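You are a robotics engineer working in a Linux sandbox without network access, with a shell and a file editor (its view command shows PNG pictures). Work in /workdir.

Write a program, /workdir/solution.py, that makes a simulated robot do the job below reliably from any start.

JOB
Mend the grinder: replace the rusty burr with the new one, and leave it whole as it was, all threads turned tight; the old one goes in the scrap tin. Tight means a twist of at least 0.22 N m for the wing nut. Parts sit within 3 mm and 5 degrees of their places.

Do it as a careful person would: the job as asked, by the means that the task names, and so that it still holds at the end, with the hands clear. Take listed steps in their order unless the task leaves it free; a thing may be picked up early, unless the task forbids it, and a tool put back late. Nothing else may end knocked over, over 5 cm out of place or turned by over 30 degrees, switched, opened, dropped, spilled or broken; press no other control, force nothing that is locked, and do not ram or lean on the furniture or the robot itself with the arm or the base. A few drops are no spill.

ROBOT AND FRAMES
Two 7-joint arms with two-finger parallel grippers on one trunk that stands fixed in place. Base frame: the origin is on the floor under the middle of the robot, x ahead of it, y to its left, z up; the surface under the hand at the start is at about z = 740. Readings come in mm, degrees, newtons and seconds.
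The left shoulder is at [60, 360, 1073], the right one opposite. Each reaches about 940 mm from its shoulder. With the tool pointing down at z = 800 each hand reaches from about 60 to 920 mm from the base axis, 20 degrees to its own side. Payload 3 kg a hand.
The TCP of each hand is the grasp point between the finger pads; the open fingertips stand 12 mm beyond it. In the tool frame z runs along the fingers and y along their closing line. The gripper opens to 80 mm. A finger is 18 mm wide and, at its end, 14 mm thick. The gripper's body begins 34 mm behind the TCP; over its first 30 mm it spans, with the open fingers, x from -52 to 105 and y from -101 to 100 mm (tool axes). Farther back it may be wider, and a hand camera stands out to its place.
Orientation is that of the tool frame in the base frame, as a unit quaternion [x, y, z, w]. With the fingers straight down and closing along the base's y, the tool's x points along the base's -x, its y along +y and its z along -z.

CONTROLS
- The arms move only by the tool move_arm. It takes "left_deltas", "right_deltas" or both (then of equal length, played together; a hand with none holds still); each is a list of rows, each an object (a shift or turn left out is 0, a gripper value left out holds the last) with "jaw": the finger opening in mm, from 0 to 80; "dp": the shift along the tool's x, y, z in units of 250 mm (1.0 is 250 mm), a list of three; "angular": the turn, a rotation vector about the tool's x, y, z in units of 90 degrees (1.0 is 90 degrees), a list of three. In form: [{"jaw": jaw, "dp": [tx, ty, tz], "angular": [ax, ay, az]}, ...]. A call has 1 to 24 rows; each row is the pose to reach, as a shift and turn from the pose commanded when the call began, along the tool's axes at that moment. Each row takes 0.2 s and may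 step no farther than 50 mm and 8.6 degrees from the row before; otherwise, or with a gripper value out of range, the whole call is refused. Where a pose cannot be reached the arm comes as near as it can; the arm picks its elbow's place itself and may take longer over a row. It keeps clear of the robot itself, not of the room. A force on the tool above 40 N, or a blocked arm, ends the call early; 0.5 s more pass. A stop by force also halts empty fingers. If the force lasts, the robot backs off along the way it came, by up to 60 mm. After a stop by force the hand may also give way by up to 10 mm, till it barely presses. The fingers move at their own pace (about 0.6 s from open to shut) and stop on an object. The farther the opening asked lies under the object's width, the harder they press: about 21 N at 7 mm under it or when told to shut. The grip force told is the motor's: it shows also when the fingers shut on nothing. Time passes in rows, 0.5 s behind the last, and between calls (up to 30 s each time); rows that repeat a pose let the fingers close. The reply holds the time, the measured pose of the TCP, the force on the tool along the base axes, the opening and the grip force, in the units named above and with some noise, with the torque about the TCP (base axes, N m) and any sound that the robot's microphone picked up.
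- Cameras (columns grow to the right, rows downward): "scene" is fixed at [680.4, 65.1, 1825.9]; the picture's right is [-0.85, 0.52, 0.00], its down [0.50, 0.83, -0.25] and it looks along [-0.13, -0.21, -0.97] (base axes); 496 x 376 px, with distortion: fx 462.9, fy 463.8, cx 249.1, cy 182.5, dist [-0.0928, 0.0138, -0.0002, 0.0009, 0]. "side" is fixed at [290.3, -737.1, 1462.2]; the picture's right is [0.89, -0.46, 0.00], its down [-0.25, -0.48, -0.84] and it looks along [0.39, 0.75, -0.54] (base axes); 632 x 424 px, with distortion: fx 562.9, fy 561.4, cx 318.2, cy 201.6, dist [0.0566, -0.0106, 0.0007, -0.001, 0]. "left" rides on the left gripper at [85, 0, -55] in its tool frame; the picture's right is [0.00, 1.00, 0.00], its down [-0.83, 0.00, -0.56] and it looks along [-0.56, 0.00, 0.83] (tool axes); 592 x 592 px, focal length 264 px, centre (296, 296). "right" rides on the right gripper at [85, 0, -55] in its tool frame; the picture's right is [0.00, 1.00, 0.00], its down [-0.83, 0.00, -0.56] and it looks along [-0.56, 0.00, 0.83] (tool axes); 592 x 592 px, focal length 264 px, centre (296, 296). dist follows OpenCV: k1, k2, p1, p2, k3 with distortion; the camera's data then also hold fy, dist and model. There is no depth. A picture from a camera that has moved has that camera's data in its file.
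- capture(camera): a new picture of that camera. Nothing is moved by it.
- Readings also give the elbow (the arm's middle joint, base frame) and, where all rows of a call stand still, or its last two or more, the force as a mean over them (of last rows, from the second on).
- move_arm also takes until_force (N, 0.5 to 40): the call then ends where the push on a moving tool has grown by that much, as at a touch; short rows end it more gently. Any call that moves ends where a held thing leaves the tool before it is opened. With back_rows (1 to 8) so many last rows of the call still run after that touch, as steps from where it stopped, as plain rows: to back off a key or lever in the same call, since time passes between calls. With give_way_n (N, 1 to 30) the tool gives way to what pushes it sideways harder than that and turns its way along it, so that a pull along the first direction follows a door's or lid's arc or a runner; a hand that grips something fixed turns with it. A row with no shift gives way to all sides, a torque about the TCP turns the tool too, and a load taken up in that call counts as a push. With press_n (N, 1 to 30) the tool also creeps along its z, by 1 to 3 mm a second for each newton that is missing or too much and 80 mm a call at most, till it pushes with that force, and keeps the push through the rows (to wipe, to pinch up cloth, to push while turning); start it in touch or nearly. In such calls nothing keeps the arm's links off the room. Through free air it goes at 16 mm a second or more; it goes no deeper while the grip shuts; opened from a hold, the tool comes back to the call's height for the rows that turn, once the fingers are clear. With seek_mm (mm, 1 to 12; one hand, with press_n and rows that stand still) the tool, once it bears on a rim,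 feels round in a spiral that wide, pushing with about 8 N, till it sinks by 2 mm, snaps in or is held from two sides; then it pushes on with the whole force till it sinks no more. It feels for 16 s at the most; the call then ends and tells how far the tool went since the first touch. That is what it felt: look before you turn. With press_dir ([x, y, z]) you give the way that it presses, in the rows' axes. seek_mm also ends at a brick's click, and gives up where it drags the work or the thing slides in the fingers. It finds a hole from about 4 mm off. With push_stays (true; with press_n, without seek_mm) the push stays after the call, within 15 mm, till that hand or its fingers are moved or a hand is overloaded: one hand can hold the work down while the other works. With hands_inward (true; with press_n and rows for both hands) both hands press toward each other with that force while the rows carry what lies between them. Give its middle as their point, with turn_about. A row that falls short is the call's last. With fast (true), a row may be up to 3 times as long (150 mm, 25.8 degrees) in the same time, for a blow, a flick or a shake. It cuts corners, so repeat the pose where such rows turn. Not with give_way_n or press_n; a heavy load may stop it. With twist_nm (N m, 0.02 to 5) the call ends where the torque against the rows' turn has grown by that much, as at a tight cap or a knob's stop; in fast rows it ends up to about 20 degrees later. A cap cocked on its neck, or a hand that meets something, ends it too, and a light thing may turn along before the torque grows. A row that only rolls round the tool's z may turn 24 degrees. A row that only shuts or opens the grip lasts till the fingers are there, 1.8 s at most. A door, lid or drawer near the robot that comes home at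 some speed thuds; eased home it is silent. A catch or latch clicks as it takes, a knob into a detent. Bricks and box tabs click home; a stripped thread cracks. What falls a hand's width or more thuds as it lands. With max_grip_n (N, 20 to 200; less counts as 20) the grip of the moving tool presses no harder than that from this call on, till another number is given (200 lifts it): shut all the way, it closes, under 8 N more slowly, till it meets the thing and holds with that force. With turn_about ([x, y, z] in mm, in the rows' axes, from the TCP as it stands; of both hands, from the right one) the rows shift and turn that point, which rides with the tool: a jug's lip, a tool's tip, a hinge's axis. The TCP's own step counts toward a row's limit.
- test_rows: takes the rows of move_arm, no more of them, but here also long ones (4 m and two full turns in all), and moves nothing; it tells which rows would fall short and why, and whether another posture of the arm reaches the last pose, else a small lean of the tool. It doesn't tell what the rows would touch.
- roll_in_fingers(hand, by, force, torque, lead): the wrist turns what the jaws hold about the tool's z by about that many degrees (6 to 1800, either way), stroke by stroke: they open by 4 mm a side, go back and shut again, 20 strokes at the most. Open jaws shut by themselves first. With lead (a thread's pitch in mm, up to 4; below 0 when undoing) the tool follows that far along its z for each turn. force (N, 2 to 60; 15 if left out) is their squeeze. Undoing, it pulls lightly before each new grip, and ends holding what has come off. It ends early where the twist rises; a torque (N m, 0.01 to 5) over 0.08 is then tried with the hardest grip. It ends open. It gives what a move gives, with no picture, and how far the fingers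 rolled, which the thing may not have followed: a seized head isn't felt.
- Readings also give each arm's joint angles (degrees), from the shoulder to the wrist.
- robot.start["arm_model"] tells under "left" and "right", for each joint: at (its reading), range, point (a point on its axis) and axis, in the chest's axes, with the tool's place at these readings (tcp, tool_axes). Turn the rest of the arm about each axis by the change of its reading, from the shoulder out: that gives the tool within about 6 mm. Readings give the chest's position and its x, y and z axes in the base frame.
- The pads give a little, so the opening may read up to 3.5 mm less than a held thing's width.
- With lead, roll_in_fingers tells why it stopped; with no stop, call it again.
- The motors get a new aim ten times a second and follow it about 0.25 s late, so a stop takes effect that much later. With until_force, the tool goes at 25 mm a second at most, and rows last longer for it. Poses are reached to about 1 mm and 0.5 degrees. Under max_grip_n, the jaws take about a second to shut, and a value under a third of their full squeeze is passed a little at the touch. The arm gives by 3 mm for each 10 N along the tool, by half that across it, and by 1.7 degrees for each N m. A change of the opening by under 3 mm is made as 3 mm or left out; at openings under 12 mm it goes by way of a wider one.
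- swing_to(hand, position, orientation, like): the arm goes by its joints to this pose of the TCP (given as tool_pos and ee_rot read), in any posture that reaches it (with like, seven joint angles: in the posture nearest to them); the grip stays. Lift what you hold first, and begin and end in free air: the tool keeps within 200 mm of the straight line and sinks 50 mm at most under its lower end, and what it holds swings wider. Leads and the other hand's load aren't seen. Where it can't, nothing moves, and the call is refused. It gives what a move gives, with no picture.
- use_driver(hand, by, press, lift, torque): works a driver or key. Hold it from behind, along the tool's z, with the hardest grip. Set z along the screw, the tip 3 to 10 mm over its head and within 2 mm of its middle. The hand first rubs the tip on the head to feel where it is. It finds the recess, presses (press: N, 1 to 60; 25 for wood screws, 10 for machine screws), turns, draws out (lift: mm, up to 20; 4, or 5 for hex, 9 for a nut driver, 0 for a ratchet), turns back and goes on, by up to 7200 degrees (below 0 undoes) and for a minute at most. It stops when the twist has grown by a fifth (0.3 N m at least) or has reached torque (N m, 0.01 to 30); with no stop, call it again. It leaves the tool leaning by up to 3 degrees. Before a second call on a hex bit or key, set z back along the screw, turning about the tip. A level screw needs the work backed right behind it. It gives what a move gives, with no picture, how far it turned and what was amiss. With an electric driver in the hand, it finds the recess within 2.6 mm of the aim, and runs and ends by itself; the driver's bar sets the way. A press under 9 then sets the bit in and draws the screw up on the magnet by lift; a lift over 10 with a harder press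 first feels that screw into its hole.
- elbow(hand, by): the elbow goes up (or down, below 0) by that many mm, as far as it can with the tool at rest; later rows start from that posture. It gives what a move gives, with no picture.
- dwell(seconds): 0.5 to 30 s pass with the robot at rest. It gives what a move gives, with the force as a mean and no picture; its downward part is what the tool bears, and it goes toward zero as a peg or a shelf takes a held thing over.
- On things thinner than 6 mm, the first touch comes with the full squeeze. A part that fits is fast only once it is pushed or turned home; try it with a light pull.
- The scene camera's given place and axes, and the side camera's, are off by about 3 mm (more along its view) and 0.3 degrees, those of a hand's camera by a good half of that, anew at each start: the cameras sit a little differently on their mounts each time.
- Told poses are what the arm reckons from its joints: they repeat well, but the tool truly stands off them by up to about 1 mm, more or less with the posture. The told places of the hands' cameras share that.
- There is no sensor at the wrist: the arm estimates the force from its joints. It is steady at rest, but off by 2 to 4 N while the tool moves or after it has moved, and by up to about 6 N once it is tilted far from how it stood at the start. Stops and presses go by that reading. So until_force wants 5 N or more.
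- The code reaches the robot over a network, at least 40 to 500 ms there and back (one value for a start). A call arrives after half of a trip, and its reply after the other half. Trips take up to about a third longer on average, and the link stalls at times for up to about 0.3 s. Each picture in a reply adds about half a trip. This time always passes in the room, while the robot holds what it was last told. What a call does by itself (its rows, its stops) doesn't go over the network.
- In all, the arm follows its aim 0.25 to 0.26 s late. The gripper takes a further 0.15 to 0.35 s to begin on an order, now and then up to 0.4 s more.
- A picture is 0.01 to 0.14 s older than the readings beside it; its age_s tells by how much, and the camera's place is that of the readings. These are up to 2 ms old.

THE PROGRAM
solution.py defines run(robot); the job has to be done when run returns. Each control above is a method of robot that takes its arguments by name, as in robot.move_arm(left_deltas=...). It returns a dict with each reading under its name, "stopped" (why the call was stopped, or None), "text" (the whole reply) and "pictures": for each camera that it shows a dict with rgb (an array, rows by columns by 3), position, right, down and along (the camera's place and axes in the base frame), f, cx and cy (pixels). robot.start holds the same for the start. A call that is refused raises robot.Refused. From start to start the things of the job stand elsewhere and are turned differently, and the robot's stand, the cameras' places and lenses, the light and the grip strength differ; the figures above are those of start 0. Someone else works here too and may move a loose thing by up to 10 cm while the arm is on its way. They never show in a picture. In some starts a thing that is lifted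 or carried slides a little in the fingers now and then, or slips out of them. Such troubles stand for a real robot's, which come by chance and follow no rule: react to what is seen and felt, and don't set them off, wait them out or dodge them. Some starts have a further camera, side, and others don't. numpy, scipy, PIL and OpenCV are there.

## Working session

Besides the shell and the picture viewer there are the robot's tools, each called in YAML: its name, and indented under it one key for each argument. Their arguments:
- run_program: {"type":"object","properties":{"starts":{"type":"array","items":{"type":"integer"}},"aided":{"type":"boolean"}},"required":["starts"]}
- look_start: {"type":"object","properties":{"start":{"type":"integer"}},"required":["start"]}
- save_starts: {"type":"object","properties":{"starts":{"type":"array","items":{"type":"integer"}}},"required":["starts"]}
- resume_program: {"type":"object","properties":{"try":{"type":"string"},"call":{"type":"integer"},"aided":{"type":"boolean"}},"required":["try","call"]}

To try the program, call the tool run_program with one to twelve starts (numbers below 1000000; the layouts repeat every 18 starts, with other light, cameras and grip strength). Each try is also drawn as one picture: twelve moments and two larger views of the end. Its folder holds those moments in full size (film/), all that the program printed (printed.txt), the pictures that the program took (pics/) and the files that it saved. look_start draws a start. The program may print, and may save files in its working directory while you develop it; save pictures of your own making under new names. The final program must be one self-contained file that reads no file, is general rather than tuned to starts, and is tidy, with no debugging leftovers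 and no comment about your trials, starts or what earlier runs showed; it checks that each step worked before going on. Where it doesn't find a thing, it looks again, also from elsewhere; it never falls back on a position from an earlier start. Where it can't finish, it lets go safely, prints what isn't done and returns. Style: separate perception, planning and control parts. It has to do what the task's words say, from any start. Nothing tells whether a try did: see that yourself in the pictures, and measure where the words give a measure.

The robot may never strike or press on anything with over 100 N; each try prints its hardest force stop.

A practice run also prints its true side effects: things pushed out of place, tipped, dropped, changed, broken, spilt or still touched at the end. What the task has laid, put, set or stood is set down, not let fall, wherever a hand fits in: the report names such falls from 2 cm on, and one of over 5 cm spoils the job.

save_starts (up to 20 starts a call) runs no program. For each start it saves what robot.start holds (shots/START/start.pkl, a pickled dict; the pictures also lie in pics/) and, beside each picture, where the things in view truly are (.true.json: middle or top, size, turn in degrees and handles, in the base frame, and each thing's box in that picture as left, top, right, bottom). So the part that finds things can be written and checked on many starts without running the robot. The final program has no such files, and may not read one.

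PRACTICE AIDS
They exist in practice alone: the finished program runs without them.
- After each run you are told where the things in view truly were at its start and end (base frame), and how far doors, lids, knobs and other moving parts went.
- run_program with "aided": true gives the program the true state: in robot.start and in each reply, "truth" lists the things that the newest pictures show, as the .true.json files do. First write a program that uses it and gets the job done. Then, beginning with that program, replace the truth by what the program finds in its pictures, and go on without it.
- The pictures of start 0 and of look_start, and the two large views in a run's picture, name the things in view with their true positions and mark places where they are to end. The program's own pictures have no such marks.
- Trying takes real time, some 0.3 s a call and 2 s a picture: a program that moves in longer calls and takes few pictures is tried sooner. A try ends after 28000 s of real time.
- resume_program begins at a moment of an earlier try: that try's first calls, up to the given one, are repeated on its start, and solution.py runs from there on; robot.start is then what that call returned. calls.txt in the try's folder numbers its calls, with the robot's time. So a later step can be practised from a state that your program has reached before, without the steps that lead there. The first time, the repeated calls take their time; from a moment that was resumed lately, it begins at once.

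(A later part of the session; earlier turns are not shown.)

```bash
cd /workdir && cat src/f_*.py
```

```text
# ======================================================================================
# Planning: what the arms reach, how to grip the parts, where to put them and how to get there
# ======================================================================================

def pointing(position, yaw=0.0, lean=0.0):
    """The tool pointing down but for a lean toward the yaw's direction, with its camera behind."""
    return shift(*position) @ turn(z=yaw) @ turn(y=180 - lean)


class Arm:
    """The kinematics of one arm."""

    ELBOW = (36.0, 152.0)               # the elbow is neither stretched nor folded up
    OUTWARD = 32.0                      # leaning the tool away from the shoulder by more would straighten the wrist
    LINK = 52.0                         # the radius of the forearm and the wrist

    def __init__(self, start, side):
        model = start['arm_model'][side]
        chest = placed(np.eye(4), start['chest position'])
        chest[:3, :3] = np.transpose(start['chest axes'])
        self.rest, self.ranges = np.array(model['at']), np.array(model['range']) + [2.0, -2.0]
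        self.ranges[3] = self.ELBOW
        self.points, self.axes = carry(chest, model['point']), unit(model['axis'] @ chest[:3, :3].T)
        self.tool = placed(np.eye(4), carry(chest, model['tcp']))
        self.tool[:3, :3] = chest[:3, :3] @ np.transpose(model['tool_axes'])
        self.shoulder = self.points[0]

    def forward(self, joints):
        """The tool's pose, and a point and a direction for each joint's axis."""
        pose, points, axes = np.eye(4), [], []
        turns = Rotation.from_rotvec(self.axes * (joints - self.rest)[:, None], degrees=True).as_matrix()
        for point, axis, rotation in zip(self.points, self.axes, turns):
            points.append(carry(pose, point))
            axes.append(pose[:3, :3] @ axis)
            pose[:3, :3] = pose[:3, :3] @ rotation
            pose[:3, 3] = points[-1] - pose[:3, :3] @ point
        return pose @ self.tool, np.array(points), np.array(axes)

    def bearing(self, tool):
        x, y = tool[:2, 3] - self.shoulder[:2]
        return np.degrees(np.arctan2(y, x))

    def yaws(self, tool):
        """The least and the greatest yaw to which the last joint can roll the upright tool at this place."""
        return np.sort(self.bearing(tool) + self.ranges[6] * np.sign(self.axes[6, 2]))

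    def yaw(self, tool):
        """The tool's yaw, counted on through the last joint's whole range."""
        middle = self.yaws(tool).mean()
        return middle + wrap(np.degrees(np.arctan2(-tool[0, 1], tool[1, 1])) - middle)

    def wrist_bent(self, tool):
        return tool[:2, 2] @ unit(tool[:2, 3] - self.shoulder[:2]) < np.sin(np.radians(self.OUTWARD))

    def solve(self, tool):
        """Joint angles for the tool's pose, with the elbow up and the wrist bent; None if it is out of reach."""
        if not self.wrist_bent(tool):
            return None
        joints = np.array([0.0, 25.0, 0.0, 80.0, 0.0, 80.0, 0.0])
        joints[0] = self.bearing(tool) * np.sign(self.axes[0, 2])
        joints[6] = (self.yaw(tool) - self.bearing(tool)) * np.sign(self.axes[6, 2])
        free = np.ones(7)
        for _ in range(40):
            pose, points, axes = self.forward(joints)
            error = np.r_[(tool - pose)[:3, 3] / 300, np.radians(rotation_vector(tool @ inverse(pose)))]
            if np.linalg.norm(error) < 3e-3:
                return joints
            jacobian = np.vstack([np.cross(axes, pose[:3, 3] - points).T / 300, axes.T]) * free
            step = np.degrees(jacobian.T @ np.linalg.solve(jacobian @ jacobian.T + 1e-3 * np.eye(6), error))
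            joints = np.clip(joints + step * min(1, 15 / (np.abs(step).max() + 1e-9)), *self.ranges.T)
            free = np.where((joints[:, None] == self.ranges).any(1), 0.1, 1.0)
        return None

    def strain(self, joints):
        """How awkward a posture is: small with all joints in the middle of their ranges."""
        share = (joints - self.ranges.mean(1)) / np.ptp(self.ranges, axis=1) * 2
        return (0.2 * share ** 2 + share ** 6).sum()

    def links(self, joints):
        """Points along the middle of the forearm and the wrist."""
        _, points, axes = self.forward(joints)
        elbow, wrist, flange = points[3], points[4], points[6]
        corner = flange + axes[6] * ((wrist - flange) @ axes[6])
        bulge = wrist + 78 * axes[5] * np.sign(self.axes[0, 2])
        return np.vstack([along_line(*ends, 20) for ends in ((elbow, bulge), (bulge, wrist), (wrist, corner))])

    def between(self, start, goal, length, angle):
        """Poses from start to goal, no farther apart than length and angle, rolling the way that the wrist can."""
        swing = self.yaw(goal) - self.yaw(start)
        rest = rotation_vector(inverse(start) @ turn(z=-swing) @ goal)
        way = (goal - start)[:3, 3]
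        count = int(np.ceil(max(np.linalg.norm(way) / length, (abs(swing) + np.linalg.norm(rest)) / angle, 1)))
        return [placed(turn(z=swing * t) @ start @ turn(*rest * t), start[:3, 3] + way * t)
                for t in np.arange(1, count + 1) / count]


class Grip(NamedTuple):
    """A way to hold a part."""
    tool: np.ndarray                    # the tool's pose in the part's frame
    width: float
    opening: float


def grips(width, opening, *stances):
    """Grips of one width, each stance being the TCP's place ahead of the part's axis, its height and the lean."""
    return [Grip(pointing((ahead, 0, height), 0, lean), width, opening) for ahead, height, lean in stances]


GRIPS = {
    NUT: [Grip(pointing((0, 0, 22), 90), 45.6, 58)],
    BUSH: grips(28, 45, (0, 13.3, 0), (-2, 14.5, 20)),
    CRANK: grips(29, 45, (0, 13, 0), (0, 13.5, 15)),
    BELL: grips(54, 75, (0, 73, 45), (0, 73, 56)),
    RUNNER: grips(17, 35, (0, 88.8, 0), (-1, 89.5, 15), (-2, 90, 30)),
    BURR: grips(54, 70, (0, 13, 0), (-1, 14.5, 15), (-2, 16, 28), (-4, 15, 56), (1, 14.5, -12), (2, 16, -24), (0, 16.5, 0)),
}


# Where else a part can be pinched when it has fallen: a frame whose y is the closing line, the turns of that frame
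# about the part's z that do as well, and the part's width there.
ANY_TURN = range(0, 180, 15)
PINCHES = {
    NUT: [(shift(z=16) @ turn(z=90), [0], 45.6), (shift(z=7), [0], 21)],
    BUSH: [(shift(z=4), ANY_TURN, 28)],
    CRANK: [(shift(z=6.5), [0], 29), (shift(68, 0, 34), ANY_TURN, 24), (shift(40, 0, 3.5), [0], 15.2)],
    BELL: [(shift(z=55), ANY_TURN, 54), (shift(z=70), ANY_TURN, 54), (shift(0, 36.6, 6), range(0, 360, 15), 5)],
    RUNNER: [(shift(z=40), ANY_TURN, 24.6), (shift(z=64), ANY_TURN, 24.6)],
    BURR: [(shift(z=6.5), ANY_TURN, 54)],
}


def fallback_grips(shape, pose):
    """Grips from above, at all leans, on a part that lies in any way."""
    level = np.degrees(np.arctan2(pose[2, 1], pose[2, 0])) if tilt_of(pose) % 180 > 1 else 0.0
    for frame, turns, width in PINCHES[shape]:
        for angle, side in itertools.product(turns, (1, -1)):
            pinch = pose @ shift(frame[0, 3]) @ turn(z=angle + level * (len(turns) > 1)) @ shift(-frame[0, 3]) @ frame
            y = side * pinch[:3, 1]
            if abs(y[2]) < (0.36 if len(turns) == 1 or tilt_of(pose) % 180 < 30 else 0.2):
                z = unit(DOWN + y * y[2])
                pinch[:3, :3] = np.c_[np.cross(y, z), y, z]
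                for lean, depth in itertools.product(range(-60, 61, 5), (0, 4, 8)):
                    tool = inverse(pose) @ pinch @ turn(y=lean) @ shift(z=-depth)
                    yield Grip(tool, width, min(width + 18, 78)), 0.2 * abs(lean) + 1.5 * depth


TILTS = np.array([(lean, roll) for lean in np.arange(-62, 63, 1.0) for roll in range(-24, 25, 6)])
TILTED_TOOLS = np.array([turn(x=roll) @ pointing((0, 0, 0), 0, lean) for lean, roll in TILTS])


def way_down(shape, held, gap):
    """The tilt of the hand in which to let go of a held part on the table so that it ends most nearly upright.

    Returns a cost, and the part's orientation at that tilt.
    """
    ups = TILTED_TOOLS[:, 2, :3]
    *fingers, palm, wrist, part = ((carry(pose, piece.corners) @ ups.T).min(0)
                                   for piece, pose in [*hand_pieces(np.eye(4), gap), (shape, held)])
    downs = -ups @ held[:3, :3]
    rests = shape.topple(downs)
    costs = angle_between(rests, DOWN) + 0.6 * angle_between(downs, rests)
    costs += np.abs(TILTS) @ [0.2, 0.4] + 6 * np.maximum(0, part - np.min(fingers, axis=0))
    costs[np.minimum(palm, wrist) < part + 6] = np.inf
    return costs.min(), placed(TILTED_TOOLS[costs.argmin()] @ held, 0)


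def alike(shape, pose):
    """The poses in which a shape fills the same room. The bush is held square to the crank's hub, on which it lies."""
    return [pose @ turn(z=yaw) for yaw in range(0, 360, 90 if shape is BUSH else shape.period or 15)]


class Planner:
    """Chooses poses and ways that an arm reaches without touching anything."""

    TRAVEL = 105.0                      # the least height over the table at which the hand and its load travel
    MARGIN = 10.0                       # kept from all things but those being worked on

    def __init__(self, world):
        self.world = world

    def clear(self, arm, tool, gap, load=(), near=(), margin=MARGIN, joints=None, floor=-4.0):
        """Whether the hand and its load, a list of (shape, pose in the tool), keep off the table and the things.

        The fingers and the load may come close to the things in near.
        """
        hand = hand_pieces(tool, gap)
        working, body = hand[:2] + [(shape, tool @ held) for shape, held in load], hand[2:]
        if min(shape.lowest(pose) for shape, pose in body) < self.world.table + 4:
            return False
        if min(shape.lowest(pose) for shape, pose in working) < self.world.table + floor:
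            return False
        for thing in self.world.obstacles():
            points = carry(thing.pose, thing.shape.skin)
            if thing in near:
                checks = [(piece, 1.0) for piece in body] + [(piece, -1.0) for piece in working[:2]]
            else:
                checks = [(piece, margin) for piece in working + body]
            if any(shape.touches(carry(inverse(pose), points), room) for (shape, pose), room in checks):
                return False
            if joints is not None and cdist(arm.links(joints), points[::5]).min() < arm.LINK + margin:
                return False
        return True

    def stance(self, arm, tools, gap, near, rise, margin=MARGIN):
        """The least awkward of the tool poses that is clear and within reach, as is the way up from it; or None."""
        options = []
        for tool in tools:
            heights = [shift(z=height) @ tool for height in np.linspace(0, rise, 4)]
            if all(self.clear(arm, pose, gap, near=near, margin=margin) for pose in heights):
                low = arm.solve(tool)
                high = None if low is None else arm.solve(heights[-1])
                if high is not None and self.clear(arm, tool, gap, near=near, margin=margin, joints=low):
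                    options.append((arm.strain(low) + arm.strain(high), tool))
        return min(options, key=lambda option: option[0], default=(None, None))[1]

    def route(self, arm, start, goal, gap, load):
        """Poses that lead up from start, across and down to goal, no higher than is needed.

        Where a leaning tool would straighten the wrist on its way round, it is stood upright for the turn.
        """
        def least_height(tool):
            pieces = hand_pieces(tool, gap) + [(shape, tool @ held) for shape, held in load]
            return tool[2, 3] + self.world.table + self.TRAVEL - min(shape.lowest(pose) for shape, pose in pieces)

        def way(stations):
            return stations[:1] + [pose for a, b in zip(stations, stations[1:]) for pose in arm.between(a, b, 20, 12)]

        stations = [start, goal]
        if not all(map(arm.wrist_bent, way(stations))):
            stations[1:1] = [pointing(pose[:3, 3], arm.yaw(pose)) for pose in stations]
        floor = max(map(least_height, way(stations)))
        for margin, extra in itertools.product((15, 8, 3), range(0, 260, 20)):
            raised = [shift(z=max(0, floor + extra - pose[2, 3])) @ pose for pose in stations]
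            if all(self.clear(arm, pose, gap, load, margin=min(margin, 3) if index == 0 else margin)
                   for index, pose in enumerate(way(raised)[:-1])):
                return raised + [goal]
        raise Retry('there is no clear way')

    def righting(self, part, hands):
        """A hand, a grip and a tool pose to take a part that lies awkwardly, so as to set it down better; or None."""
        options, known = [], {}
        for grip, cost in fallback_grips(part.shape, part.pose):
            tool = part.pose @ grip.tool
            heights = [shape.lowest(pose) - self.world.table for shape, pose in hand_pieces(tool, grip.opening)]
            if min(heights[:2]) > 2.5 and min(heights[2:]) > 5:
                held = inverse(grip.tool)
                key = tuple(held[:3, 2:].round(2).flat) + (part.shape.period and held[0, 0].round(2),)
                if key not in known:
                    known[key] = way_down(part.shape, held, grip.width)[0]
                options.append((cost + known[key], grip, tool))
        trials = [(cost + penalty + 5 * index, margin, hand, grip, tool) for cost, grip, tool in options
                  for margin, penalty in ((10, 0), (5, 10), (2, 25)) for index, hand in enumerate(hands)]
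        for _, margin, hand, grip, tool in sorted(trials, key=lambda trial: trial[0]):
            if self.stance(hand.arm, [tool], grip.opening, self.world.beside(part.pose), 70, margin) is not None:
                return hand, grip, tool
        return None

    def lookouts(self, arm, place, height, yaws):
        """Tool poses, at the height over a place or as little above it as can be, from which the camera sees the place."""
        for yaw in arm.bearing(shift(*place)) + np.array(yaws):
            for rise, back in itertools.product(range(height, height + 160, 50), (0.3, 0.0, 0.6, 1.0)):
                tool = pointing((*place[:2], self.world.table + rise), yaw) @ shift(x=back * rise)
                if self.stance(arm, [tool], 80, (), 20, 20) is not None:
                    yield tool
                    break

    def parking(self, part, arms):
        """Free places well within the table, away from the other things and handy for all the arms; the best first."""
        world = self.world
        room = cv2.distanceTransform(world.bare.astype(np.uint8), cv2.DIST_L2, 5)[::4, ::4] * world.CELL
        places, room = world.grid()[::4, ::4][room > part.shape.radius + 35], room[room > part.shape.radius + 35]
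        cost = 0.1 * np.linalg.norm(places - world.base.pose[:3, 3], axis=1) + np.maximum(0, 150 - room)
        for arm in arms:
            reach = np.linalg.norm((places - arm.shoulder)[:, :2], axis=1)
            cost += np.maximum(0, 500 - reach) + 2 * np.maximum(0, reach - 700)
        for thing in world.obstacles():
            apart = cdist(places[:, :2], carry(thing.pose, thing.shape.skin[::7])[:, :2]).min(1)
            wanted = 150 if max(thing.shape.height, part.shape.height) > 45 else 80
            cost += np.maximum(0, wanted - apart) + 1000 * (apart < part.shape.radius + 20)
        return places[np.argsort(cost)]
```

```bash
cd /workdir && cat src/g_*.py
```

```text
# ======================================================================================
# Control: moving one hand, feeling with it and looking through its camera
# ======================================================================================

class Hand:
    """One arm with its gripper and its camera."""

    def __init__(self, robot, side):
        self.robot, self.side, self.arm = robot, side, Arm(robot.start, side)
        self.home = pointing(self.arm.shoulder * [1, 1.65, 1] + [560, 0, 10])
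        self.mounts = []                # measurements of the camera's pose on the tool
        self.part = self.held = self.grip = None    # what it holds, that part's pose in the tool, and how
        self.read(robot.start)
        self.aim = self.tool            # the pose last commanded

    @property
    def load(self):
        return [(self.part.shape, self.held)] if self.part else []

    @property
    def contorted(self):
        """Whether the wrist has folded over or, with nothing held, the upper arm is twisted; either cramps the arm."""
        return self.joints[5] < 0 or abs(self.joints[4]) > 140 or abs(self.joints[2]) > 80 and not self.part

    def read(self, reply):
        self.tool = shift(*reply[f'{self.side}_tool_pos'])
        self.tool[:3, :3] = Rotation.from_quat(reply[f'{self.side}_ee_rot']).as_matrix()
        self.gap = reply[f'{self.side}_finger_gap']
        self.twist = reply[f'{self.side}_wrist_torque'][2]
        self.joints = np.array(reply[f'{self.side}_joint angles'])

    def call(self, control, **arguments):
        """Use one of the robot's controls; returns why it stopped, if it did."""
        try:
            reply = getattr(self.robot, control)(**arguments)
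        except self.robot.Refused as refusal:
            raise Retry(f'the robot refused a move ({refusal})') from refusal
        self.read(reply)
        return reply['stopped']

    def play(self, poses, jaw=None, **limits):
        """Go through the poses and come to rest; returns whether nothing stopped the hand."""
        poses = [*poses, poses[-1], poses[-1]]
        while poses:
            batch, poses = poses[:24], poses[24:]
            rows, turned = [], np.zeros(3)
            for step in inverse(self.aim) @ batch:
                rotation = rotation_vector(step)
                turned = rotation - 360 * unit(rotation) if rotation @ turned < -90 ** 2 else rotation
                rows.append({'dp': (step[:3, 3] / 250).tolist(), 'angular': (turned / 90).tolist()})
            if jaw is not None:
                rows[0]['jaw'] = float(jaw)
            stopped = self.call('move_arm', **{f'{self.side}_deltas': rows}, **limits)
            stopped = stopped or np.linalg.norm((self.tool - batch[-1])[:3, 3]) > 6
            self.aim = self.tool if stopped else batch[-1]
            if self.part and self.gap < max(self.grip.width - 5, 1.5):
                self.note_slip()
            if stopped:
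                return False
        return True

    def note_slip(self):
        """The fingers have closed on: find out whether they still hold the part."""
        part = self.part
        self.call('dwell', seconds=1.0)
        if self.gap > 1.5:
            self.grip = self.grip._replace(width=self.gap + 1)
            raise Retry(f'the {part.name} has shifted in the fingers')
        self.part = None
        part.lose(self.tool @ self.held)
        raise Retry(f'the {part.name} slipped out of the fingers')

    def move(self, *goals, jaw=None):
        """Go through free air, in straight lines."""
        pace, poses = (25, 5) if self.part else (40, 7), [self.aim]
        for goal in goals:
            if not np.allclose(goal, poses[-1], atol=1e-3):
                poses += self.arm.between(poses[-1], goal, *pace)
        if (poses[1:] or jaw) and not self.play(poses[1:] or poses, jaw):
            raise Retry('the hand was held up on its way')

    def settle(self, goal, within=0.25):
        """Go to a pose and work off the arm's small errors."""
        self.move(goal)
        for _ in range(3):
            error = (goal - self.tool)[:3, 3]
            if np.linalg.norm(error[:2]) < within:
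                break
            self.play([shift(*error) @ self.aim])

    def feel(self, distance, force=6.0):
        """Go up or down by the distance, but no farther than a touch; returns how much of the way is left."""
        goal = shift(z=distance) @ self.aim
        height = self.tool[2, 3] + distance
        self.play(self.arm.between(self.aim, goal, 1.5 if abs(distance) < 25 else 5, 5), until_force=force)
        return abs(self.tool[2, 3] - height)

    def roll(self, angle, rise=0.0, step=22.5, jaw=None, **limits):
        """Turn the upright tool anticlockwise about its own axis, once the fingers are at the given opening."""
        count = int(np.ceil(abs(angle) / step)) or 1
        shares = np.arange(1, count + 1) / count
        opening = [] if jaw is None else [self.aim]
        return self.play(opening + [self.aim @ shift(z=-rise * t) @ turn(z=-angle * t) for t in shares], jaw, **limits)

    def turn_held(self, angle, rise=0.0):
        """Turn the held part anticlockwise about the vertical through its foot."""
        foot = shift(*(self.aim @ self.held)[:3, 3])
        count = int(np.ceil(abs(angle) / 7.5)) or 1
        shares = np.arange(1, count + 1) / count
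        return self.play([foot @ shift(z=rise * t) @ turn(z=angle * t) @ inverse(foot) @ self.aim for t in shares])

    def unfold(self):
        """Swing the arm, high over the table, into its ordinary posture."""
        self.play(self.arm.between(self.aim, shift(z=max(0, self.home[2, 3] - self.aim[2, 3])) @ self.aim, 25, 5))
        self.call('swing_to', hand=self.side, position=self.home[:3, 3].tolist(), like=self.arm.solve(self.home).tolist(),
                  orientation=Rotation.from_matrix(self.home[:3, :3]).as_quat().tolist())
        self.aim = self.tool

    def set_jaw(self, jaw):
        self.play([self.aim], jaw)

    def look(self):
        picture = self.robot.capture(camera=self.side)['pictures'][self.side]
        if len(self.mounts) < 5 and self.gap > 78:
            self.mounts += [mount for mount in [calibrate(picture, self.gap)] if mount is not None]
        mount = placed(self.mounts[0], np.median(self.mounts, axis=0)[:3, 3]) if self.mounts else CAMERA_MOUNT
        screens = hand_pieces(self.tool, self.gap)[:3] + [(shape, self.tool @ held) for shape, held in self.load]
        return View(picture, mount, self.tool, screens)
```

```bash
cd /workdir && cat src/h_*.py
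```

```text
# ======================================================================================
# The job
# ======================================================================================

class Job:
    """The steps of the job. Each step starts from what is known of the world, so it can be tried again."""

    ATTEMPTS = 10
    SURVEY = [(520, -330, 1120), (520, -80, 1120), (500, 120, 1120), (620, -200, 1100), (600, 40, 1100), (480, -520, 1120)]
    AROUND = [(0, 0), (1.2, 0), (-1.2, 0), (0, 1.2), (0, -1.2), (2, 1.2), (-2, -1.2), (2, -1.2), (-2, 1.2)]
    PITCH = 1.5                         # of the spindle's thread
    TIGHT = 0.55                        # N m: the 0.22 asked for, and room for the error of the reading

    def __init__(self, robot):
        self.world = World()
        self.plan = Planner(self.world)
        self.hands = self.right, self.left = Hand(robot, 'right'), Hand(robot, 'left')
        self.hand = self.right          # the one at work
        self.threaded = False           # whether the nut has been started on its thread again

    def steps(self):
        world = self.world
        stack = [world.bush, world.crank, world.bell, world.runner]
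        return [('find the things', self.survey), ('measure the grinder', self.measure),
                *[(f'take off the {part.name}', partial(self.park, part)) for part in [world.nut, *stack]],
                ('put the rusty burr in the tin', self.scrap),
                *[(f'fit the {part.name}', partial(self.fit, part)) for part in [world.new_burr, *stack[::-1]]],
                ('screw the wing nut tight', self.screw_on), ('check the work', self.check)]

    def run(self):
        steps = self.steps()
        try:
            while steps:
                self.persist(*steps[0])
                del steps[0]
            print('Done: the new burr is fitted, the nut is tight and the rusty burr is in the tin.')
        except Exception as trouble:
            print(f'Stopped: {trouble}. Not done: {"; ".join(name for name, _ in steps)}.')
        for name, step in (('set down what is held', self.empty_hand), ('let go', self.let_go), ('withdraw', self.rest)):
            try:
                self.persist(name, step)
            except Failed as trouble:
                print(f'Stopped: {trouble}.')

    def persist(self, name, step):
        for _ in range(self.ATTEMPTS):
            try:
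                return step()
            except Retry as trouble:
                print(f'{name}: {trouble}')
        raise Failed(f'could not {name}')

    # ---- getting about

    def travel(self, goal, jaw=None):
        """Take the hand to a pose, over the things. The opening of the fingers changes only if they are empty."""
        hand = self.hand
        jaw = None if hand.part else jaw
        if hand.contorted:
            hand.unfold()
        up, *across = self.plan.route(hand.arm, hand.aim, goal, max(hand.gap, jaw or 0), hand.load)
        hand.move(up)
        hand.move(*across, jaw=jaw)

    def look_from(self, tool, jaw=80):
        self.travel(tool, jaw)
        return self.hand.look()

    def rest(self):
        """Take the hand at work out of the way."""
        self.travel(self.hand.home, jaw=80)

    def use(self, hand):
        if hand is not self.hand:
            self.rest()
            self.hand = hand
        if not hand.mounts:
            self.look_from(hand.home)

    # ---- finding things

    def survey(self):
        self.hand = self.left
        self.rest()
        self.hand, views = self.right, []
        for place in self.SURVEY:
            views.append(self.look_from(pointing(place), jaw=20 if len(views) == 1 else 80))
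            if len(views) >= 3 and not self.world.survey(views):
                return
        missing = [thing.name for thing in self.world.survey(views) if thing is not self.world.leaflet]
        if missing:
            raise Retry(f'the {missing[0]} is not to be seen')

    def grinder_views(self):
        top = carry(self.world.axis, [0, 0, self.world.nut.seat + 50])
        return [self.look_from(pointing(top, yaw)) for yaw in (-60, 30, 120)]

    def measure(self):
        views = self.grinder_views()
        self.world.measure_grinder(views)
        if not self.world.follow(self.world.nut, views):
            raise Retry('the wing nut is not to be seen')

    def find(self, thing):
        """Make sure that a thing's pose is known: search round where it was lost, then all over the table."""
        if thing.pose is not None:
            return
        if not self.hand.part:
            self.use(self.right)
        world, arm, inspected = self.world, self.hand.arm, []
        last = carry(thing.lost_at, thing.shape.middle)
        for tool in itertools.chain(self.plan.lookouts(arm, last, 240, (0, 70, -70)),
                                    filter(lambda tool: arm.solve(tool) is not None, map(pointing, self.SURVEY)),
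                                    self.plan.lookouts(arm, world.axis[:3, 3], 300, (100, -100, 150, -150))):
            view = self.look_from(tool)
            if world.on_spindle(thing, [view]):
                return
            for score, pose in world.candidates(thing, view, world.patches(thing, view)):
                place = carry(pose, thing.shape.middle)
                if score > thing.seen / 2 and all(np.linalg.norm(place - other) > 25 for other in inspected):
                    inspected.append(place)
                    lookouts = self.plan.lookouts(arm, place, 130, (0, 60, -60, 120, -120))
                    views = [self.look_from(tool) for tool in itertools.islice(lookouts, 2)]
                    if world.locate(thing, views or [view], place):
                        return
        raise Retry(f'the {thing.name} is not to be found')

    def confirm(self, thing, views):
        """Bring a thing's pose up to date, or else note that it is lost."""
        if not self.world.follow(thing, views):
            thing.lose(thing.pose)
            raise Retry(f'the {thing.name} is not where it was')

    def approach(self, thing, tool, gap):
        """Bring the tool over its place at a thing, and make sure that the thing is still there.

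        Returns the tool's pose at the thing as it lies now.
        """
        views, planned = [], thing.pose
        for height in (30,) if self.world.on_grinder(planned) else (70, 30):
            before = thing.pose
            goal = shift(z=height) @ before @ inverse(planned) @ tool
            if views:
                self.hand.move(goal)
            views.append(self.hand.look() if views else self.look_from(goal, gap))
            self.confirm(thing, views)
            if np.abs(carry(thing.pose - before, thing.shape.skin)).max() > (12 if len(views) == 1 else 4):
                raise Retry(f'the {thing.name} had shifted')
        return thing.pose @ inverse(planned) @ tool

    # ---- choosing how to hold a part

    def rise(self, pose):
        """How far something at this pose must be lifted to be free."""
        top = self.world.axis[2, 3] + SPINDLE.height
        return top + 12 - pose[2, 3] if self.world.on_grinder(pose) else 70

    def stance(self, hand, shape, pose, tool, gap, margin):
        """The best tool pose for having a shape at a pose, with the tool as given in the shape's frame; or None."""
        if hand is not self.right and self.world.on_grinder(pose):
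            return None
        tools = [turned @ tool for turned in alike(shape, pose)]
        return self.plan.stance(hand.arm, tools, gap, self.world.beside(pose), self.rise(pose), margin)

    def choose(self, shape, pose, goal=None):
        """A hand, a grip and a tool pose to take a standing part so that it can be put at the goal; or None."""
        for margin, grip, hand in itertools.product((10, 5, 2), GRIPS[shape], self.hands) if tilt_of(pose) < 10 else ():
            if goal is None or self.stance(hand, shape, goal, grip.tool, grip.width + 6, margin) is not None:
                tool = self.stance(hand, shape, pose, grip.tool, grip.opening, margin)
                if tool is not None:
                    return hand, grip, tool
        return None

    def placing(self, pose):
        """The tool pose that has the held part at the pose, or None."""
        hand = self.hand
        tools = (self.stance(hand, hand.part.shape, pose, inverse(hand.held), hand.gap + 6, margin) for margin in (10, 5, 2))
        return next((tool for tool in tools if tool is not None), None)

    def stand(self, goal):
        """The place on top of the bell where a burr changes grips on its way to the goal; None if that won't do."""
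        bell = self.world.bell
        self.find(bell)
        pose = bell.pose @ shift(z=BELL.height)
        return pose if tilt_of(pose) < 3 and self.choose(BURR, pose, goal) else None

    # ---- handling parts

    def fetch(self, part, goal):
        """Get the part into a hand that can put it at the goal; returns the tool's pose for that."""
        world = self.world
        for _ in range(self.ATTEMPTS):
            hand = self.hand
            if hand.part is part:
                if (tool := self.placing(goal)) is not None:
                    return tool
                stand = self.stand(goal) if part.shape is BURR else None
                if stand is not None and (tool := self.placing(stand)) is not None:
                    self.lay(tool, world.bell)
            self.empty_hand()
            self.find(part)
            choice = self.choose(part.shape, part.pose, goal)
            if choice is None and part.shape is BURR:
                if self.stand(goal) is None and world.bell not in world.beside(part.pose):
                    self.park(world.bell)
                if (stand := self.stand(goal)) is not None:
                    choice = self.choose(BURR, part.pose, stand)
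            self.take(part, choice)
        raise Failed(f'the {part.name} cannot be brought to its place')

    def park(self, part):
        """Stand a part on a free place on the table."""
        for _ in range(self.ATTEMPTS):
            if self.hand.part is not part:
                self.empty_hand()
                self.find(part)
                self.take(part)
            self.empty_hand()
            if part.stands:
                return
        raise Failed(f'the {part.name} cannot be stood up')

    def take(self, part, choice=None):
        """Pick up a part, as chosen or else in the way that is best for standing it on the table."""
        choice = choice or self.choose(part.shape, part.pose) or self.plan.righting(part, self.hands)
        if choice is None:
            raise Failed(f'no hand can get at the {part.name}')
        hand, grip, tool = choice
        self.use(hand)
        tool = self.approach(part, tool, grip.opening)
        hand.settle(shift(z=16) @ tool, 0.5)
        if hand.feel(tool[2, 3] - hand.tool[2, 3], 8) > 3:
            hand.feel(25, 15)
            raise Retry(f'the fingers met something on their way to the {part.name}')
        hand.settle(tool, 0.5)
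        off = inverse(hand.tool) @ tool
        hand.held = placed(off, off[:3, 3] * [1, 0, 1]) @ inverse(grip.tool)
        self.shut(grip)
        on_grinder = self.world.on_grinder(part.pose)
        hand.part, hand.grip, part.pose = part, grip, None
        if on_grinder and part is self.world.nut:
            self.unscrew()
        elif on_grinder:
            hand.move(upright(hand.tool @ hand.held) @ inverse(hand.held))
        if hand.feel(self.rise(hand.tool @ hand.held), 14) > 5:
            self.release()
            raise Retry(f'the {part.name} stuck')

    def shut(self, grip):
        self.hand.set_jaw(0)
        if abs(self.hand.gap - grip.width + 1) > 3:
            self.hand.set_jaw(grip.opening)
            self.hand.feel(30, 15)
            raise Retry('the fingers did not get a proper hold')

    def release(self, opening=None, surface=None):
        """Let go, lift the hand and look whether the part stays as it was left, or as it must settle on a surface."""
        hand = self.hand
        part, hand.part = hand.part, None
        part.pose = hand.tool @ hand.held
        if surface is not None:
            part.pose = part.shape.toppled(part.pose, surface)
        hand.set_jaw(opening or hand.grip.opening)
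        hand.feel(35, 15)
        self.confirm(part, [hand.look()])

    def check_hold(self, views):
        """Measure how the part sits in the fingers; returns whether it is seen there."""
        hand = self.hand
        held, support = in_fingers(hand.part.shape, hand.held, views)
        if support > 0.33:
            hand.held = held
        return support > 0.33

    def lay(self, tool, support=None):
        """Set the held part down with the tool at this pose, on the table or on a support that may have been moved."""
        hand = self.hand
        pose = tool @ hand.held
        view = self.look_from(shift(z=30) @ tool)
        seen = self.check_hold([view])
        if support:
            pose = inverse(support.pose) @ pose
            self.confirm(support, [view])
            pose = support.pose @ pose
        tool = pose @ inverse(hand.held)
        if self.plan.stance(hand.arm, [tool], hand.gap + 6, self.world.beside(pose), 30, 1) is None:
            raise Retry(f'the {hand.part.name} has shifted in the fingers')
        hand.settle(shift(z=10 if seen else 30) @ tool, 0.5)
        if hand.feel(-16 if seen else -60) > 11 and seen:
            hand.feel(25, 15)
            raise Retry(f'the {hand.part.name} met something on its way down')
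        self.release(hand.gap + 7 if support is self.world.tin else None, hand.part.shape.lowest(pose))

    def empty_hand(self):
        """Set down what the hand holds on a free place, as nearly upright as the grip allows."""
        hand = self.hand
        if hand.part:
            shape = hand.part.shape
            tilted = way_down(shape, hand.held, hand.gap)[1]
            tilted = shape.grounded(shift(*-carry(tilted, shape.middle)) @ tilted, 0.0)
            hands = self.hands if hand is self.left or shape in (BELL, BURR) else [hand]
            for place in self.plan.parking(hand.part, [each.arm for each in hands])[:120:3]:
                tools = [shift(*place) @ turn(z=yaw) @ tilted @ inverse(hand.held) for yaw in range(0, 360, 15)]
                tool = self.plan.stance(hand.arm, tools, hand.grip.opening, (), 70, 20)
                if tool is not None:
                    return self.lay(tool)
            raise Failed(f'there is no room for the {hand.part.name}')

    def let_go(self):
        """The last resort for a part that could not be set down properly: lower it until it touches, and open."""
        hand = self.hand
        if hand.part:
            hand.feel(self.world.table - hand.tool[2, 3])
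            hand.part = None
            hand.set_jaw(hand.grip.opening)

    # ---- the work on the grinder

    def scrap(self):
        tin = self.world.tin
        self.find(tin)
        self.lay(self.fetch(self.world.old_burr, tin.pose @ shift(z=4)), tin)

    def line_up(self, part, tool):
        """Hold the part over the spindle, with the tool turned as given, and measure both from two sides."""
        hand = self.hand
        over = shift(z=self.rise(tool @ hand.held)) @ tool
        views = [self.look_from(over @ shift(y=-25))]
        hand.move(over @ shift(y=25))
        views.append(hand.look())
        self.world.sight_spindle(views)
        if part is self.world.crank:
            self.world.follow(self.world.runner, views)
        if not self.check_hold(views):
            self.empty_hand()
            raise Retry(f'the {part.name} did not sit well in the fingers')

    def aims(self, pose):
        """Tool poses that have the held part at the pose, and then at places ever farther round it."""
        hand = self.hand
        for x, y in self.AROUND:
            self.check_hold([hand.look()])
            tool = pose @ inverse(hand.held)
            yield shift(*carry(turn(z=hand.arm.yaw(tool)), [x, y, 0])) @ tool

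    def fit(self, part):
        world = self.world
        seat = world.seat_of(part)
        tool = self.fetch(part, seat)
        hand = self.hand
        turned = inverse(seat) @ tool @ hand.held
        self.line_up(part, tool)
        seat = world.seat_of(part) @ turned
        if self.plan.stance(hand.arm, [seat @ inverse(hand.held)], hand.gap + 6, world.beside(seat), self.rise(seat), 1) is None:
            raise Retry(f'the {part.name} has shifted in the fingers')
        entry = {world.bell: 4, world.crank: 13}.get(part, SPINDLE.height - part.seat)
        hand.move(shift(z=self.rise(seat) - 4) @ seat @ inverse(hand.held))
        if self.rise(seat) - entry > 20:
            hand.feel(entry + 12 - self.rise(seat), 8)
        for tool in self.aims(seat):
            hand.settle(shift(z=entry + 3) @ tool)
            hand.feel(-10)
            if hand.tool[2, 3] < tool[2, 3] + entry - 2.5:
                break
            hand.feel(7, 15)
        else:
            raise Retry(f'the {part.name} would not go on')
        if hand.tool[2, 3] > tool[2, 3] + 12:
            hand.feel(tool[2, 3] + 8 - hand.tool[2, 3], 10)
        hand.feel(tool[2, 3] - 5 - hand.tool[2, 3], 8)
        if part is world.crank:
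            hand.turn_held(wrap(yaw_of(world.axis) - yaw_of(hand.tool @ hand.held)), 0.5)
        self.release()
        if not world.seated(part):
            raise Retry(f'the {part.name} is not down on its seat')

    def nut_is_free(self):
        """Pull lightly on the held nut."""
        free = self.hand.feel(3, 20) < 1.4
        if not free:
            self.hand.move(shift(z=-3) @ self.hand.aim)
        return free

    def unscrew(self):
        """Undo the nut, which the hand has gripped, by half turns until it comes off."""
        hand, nut = self.hand, self.world.nut
        end = hand.arm.yaws(hand.tool)[1] - 6
        for _ in range(20):
            angle = end - hand.arm.yaw(hand.aim)
            hand.roll(angle, angle * self.PITCH / 360)
            if (hand.tool @ hand.held)[2, 3] > self.world.axis[2, 3] + SPINDLE.height - 3.5 and self.nut_is_free():
                return
            hand.part, nut.pose = None, hand.tool @ hand.held
            hand.roll(-180, jaw=hand.grip.opening)
            self.shut(hand.grip)
            hand.part, nut.pose = nut, None
        self.release()
        raise Failed('the wing nut does not come off')

    def start_nut(self):
        """Set the nut on the spindle and turn it as far as the wrist goes; the thread has to hold it against a pull."""
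        world, nut = self.world, self.world.nut
        self.fetch(nut, world.seat_of(nut))
        hand = self.hand
        low, high = hand.arm.yaws(world.axis) + [12, -12]
        turned = turn(z=high - 90 - yaw_of(world.axis)) @ shift(z=SPINDLE.height)
        self.line_up(nut, world.spindle.pose @ turned @ inverse(hand.held))
        top = world.spindle.pose @ turned
        hand.move(shift(z=8) @ top @ inverse(hand.held))
        for tool in self.aims(top):
            hand.settle(shift(z=3) @ tool)
            hand.feel(-8, 5)
            hand.turn_held(low - high, (low - high) * self.PITCH / 360)
            if not self.nut_is_free():
                return self.release()
            hand.feel(7, 15)
            hand.move(shift(z=8) @ tool)
        raise Retry('the thread did not take')

    def tighten_nut(self):
        """Drive the nut down with the half open fingers behind its wings; returns whether it came tight."""
        world, hand = self.world, self.hand
        low, high = hand.arm.yaws(world.axis) + [8, -8]
        over = pointing(carry(world.spindle.pose, [0, 0, world.nut.seat + 54]), high - (high - yaw_of(world.nut.pose)) % 180)
        self.travel(over, jaw=32)
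        hand.settle(over, 0.5)
        if hand.feel(-30, 8) > 3:
            hand.feel(30, 15)
            return False
        slack, twists = [hand.twist], [0.0, 0.0]        # readings with the fingers off the wings, and the twists above them
        for _ in range(100):
            room = hand.arm.yaw(hand.aim) - low
            if min(twists[-2:]) > self.TIGHT:
                break
            if room < 12:
                hand.roll(25)
                hand.roll(180, jaw=58)
                hand.roll(-21, jaw=32, step=4)
                slack.append(hand.twist)
            else:
                hand.roll(-min(room, 4 if twists[-1] > self.TIGHT / 2 else 84), step=4, twist_nm=0.4)
                twists.append(hand.twist - np.median(slack))
        hand.roll(20)
        hand.feel(35, 15)
        return min(twists[-2:]) > self.TIGHT

    def screw_on(self):
        world, nut = self.world, self.world.nut
        if not self.threaded:
            self.start_nut()
            self.threaded = True
        tight = self.tighten_nut()
        nut.lose(world.seat_of(nut))
        self.threaded = world.on_spindle(nut, self.grinder_views())
        if not (tight and world.seated(nut)):
            raise Retry('the wing nut is not down tight')

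    def check(self):
        """Look once more at the grinder and into the tin."""
        world = self.world
        self.use(self.right)
        views = self.grinder_views()
        for part in (world.bell, world.crank, world.bush, world.nut):
            if not (world.follow(part, views) and world.seated(part)):
                raise Retry(f'the {part.name} is not seen in its place')


def run(robot):
    Job(robot).run()
```

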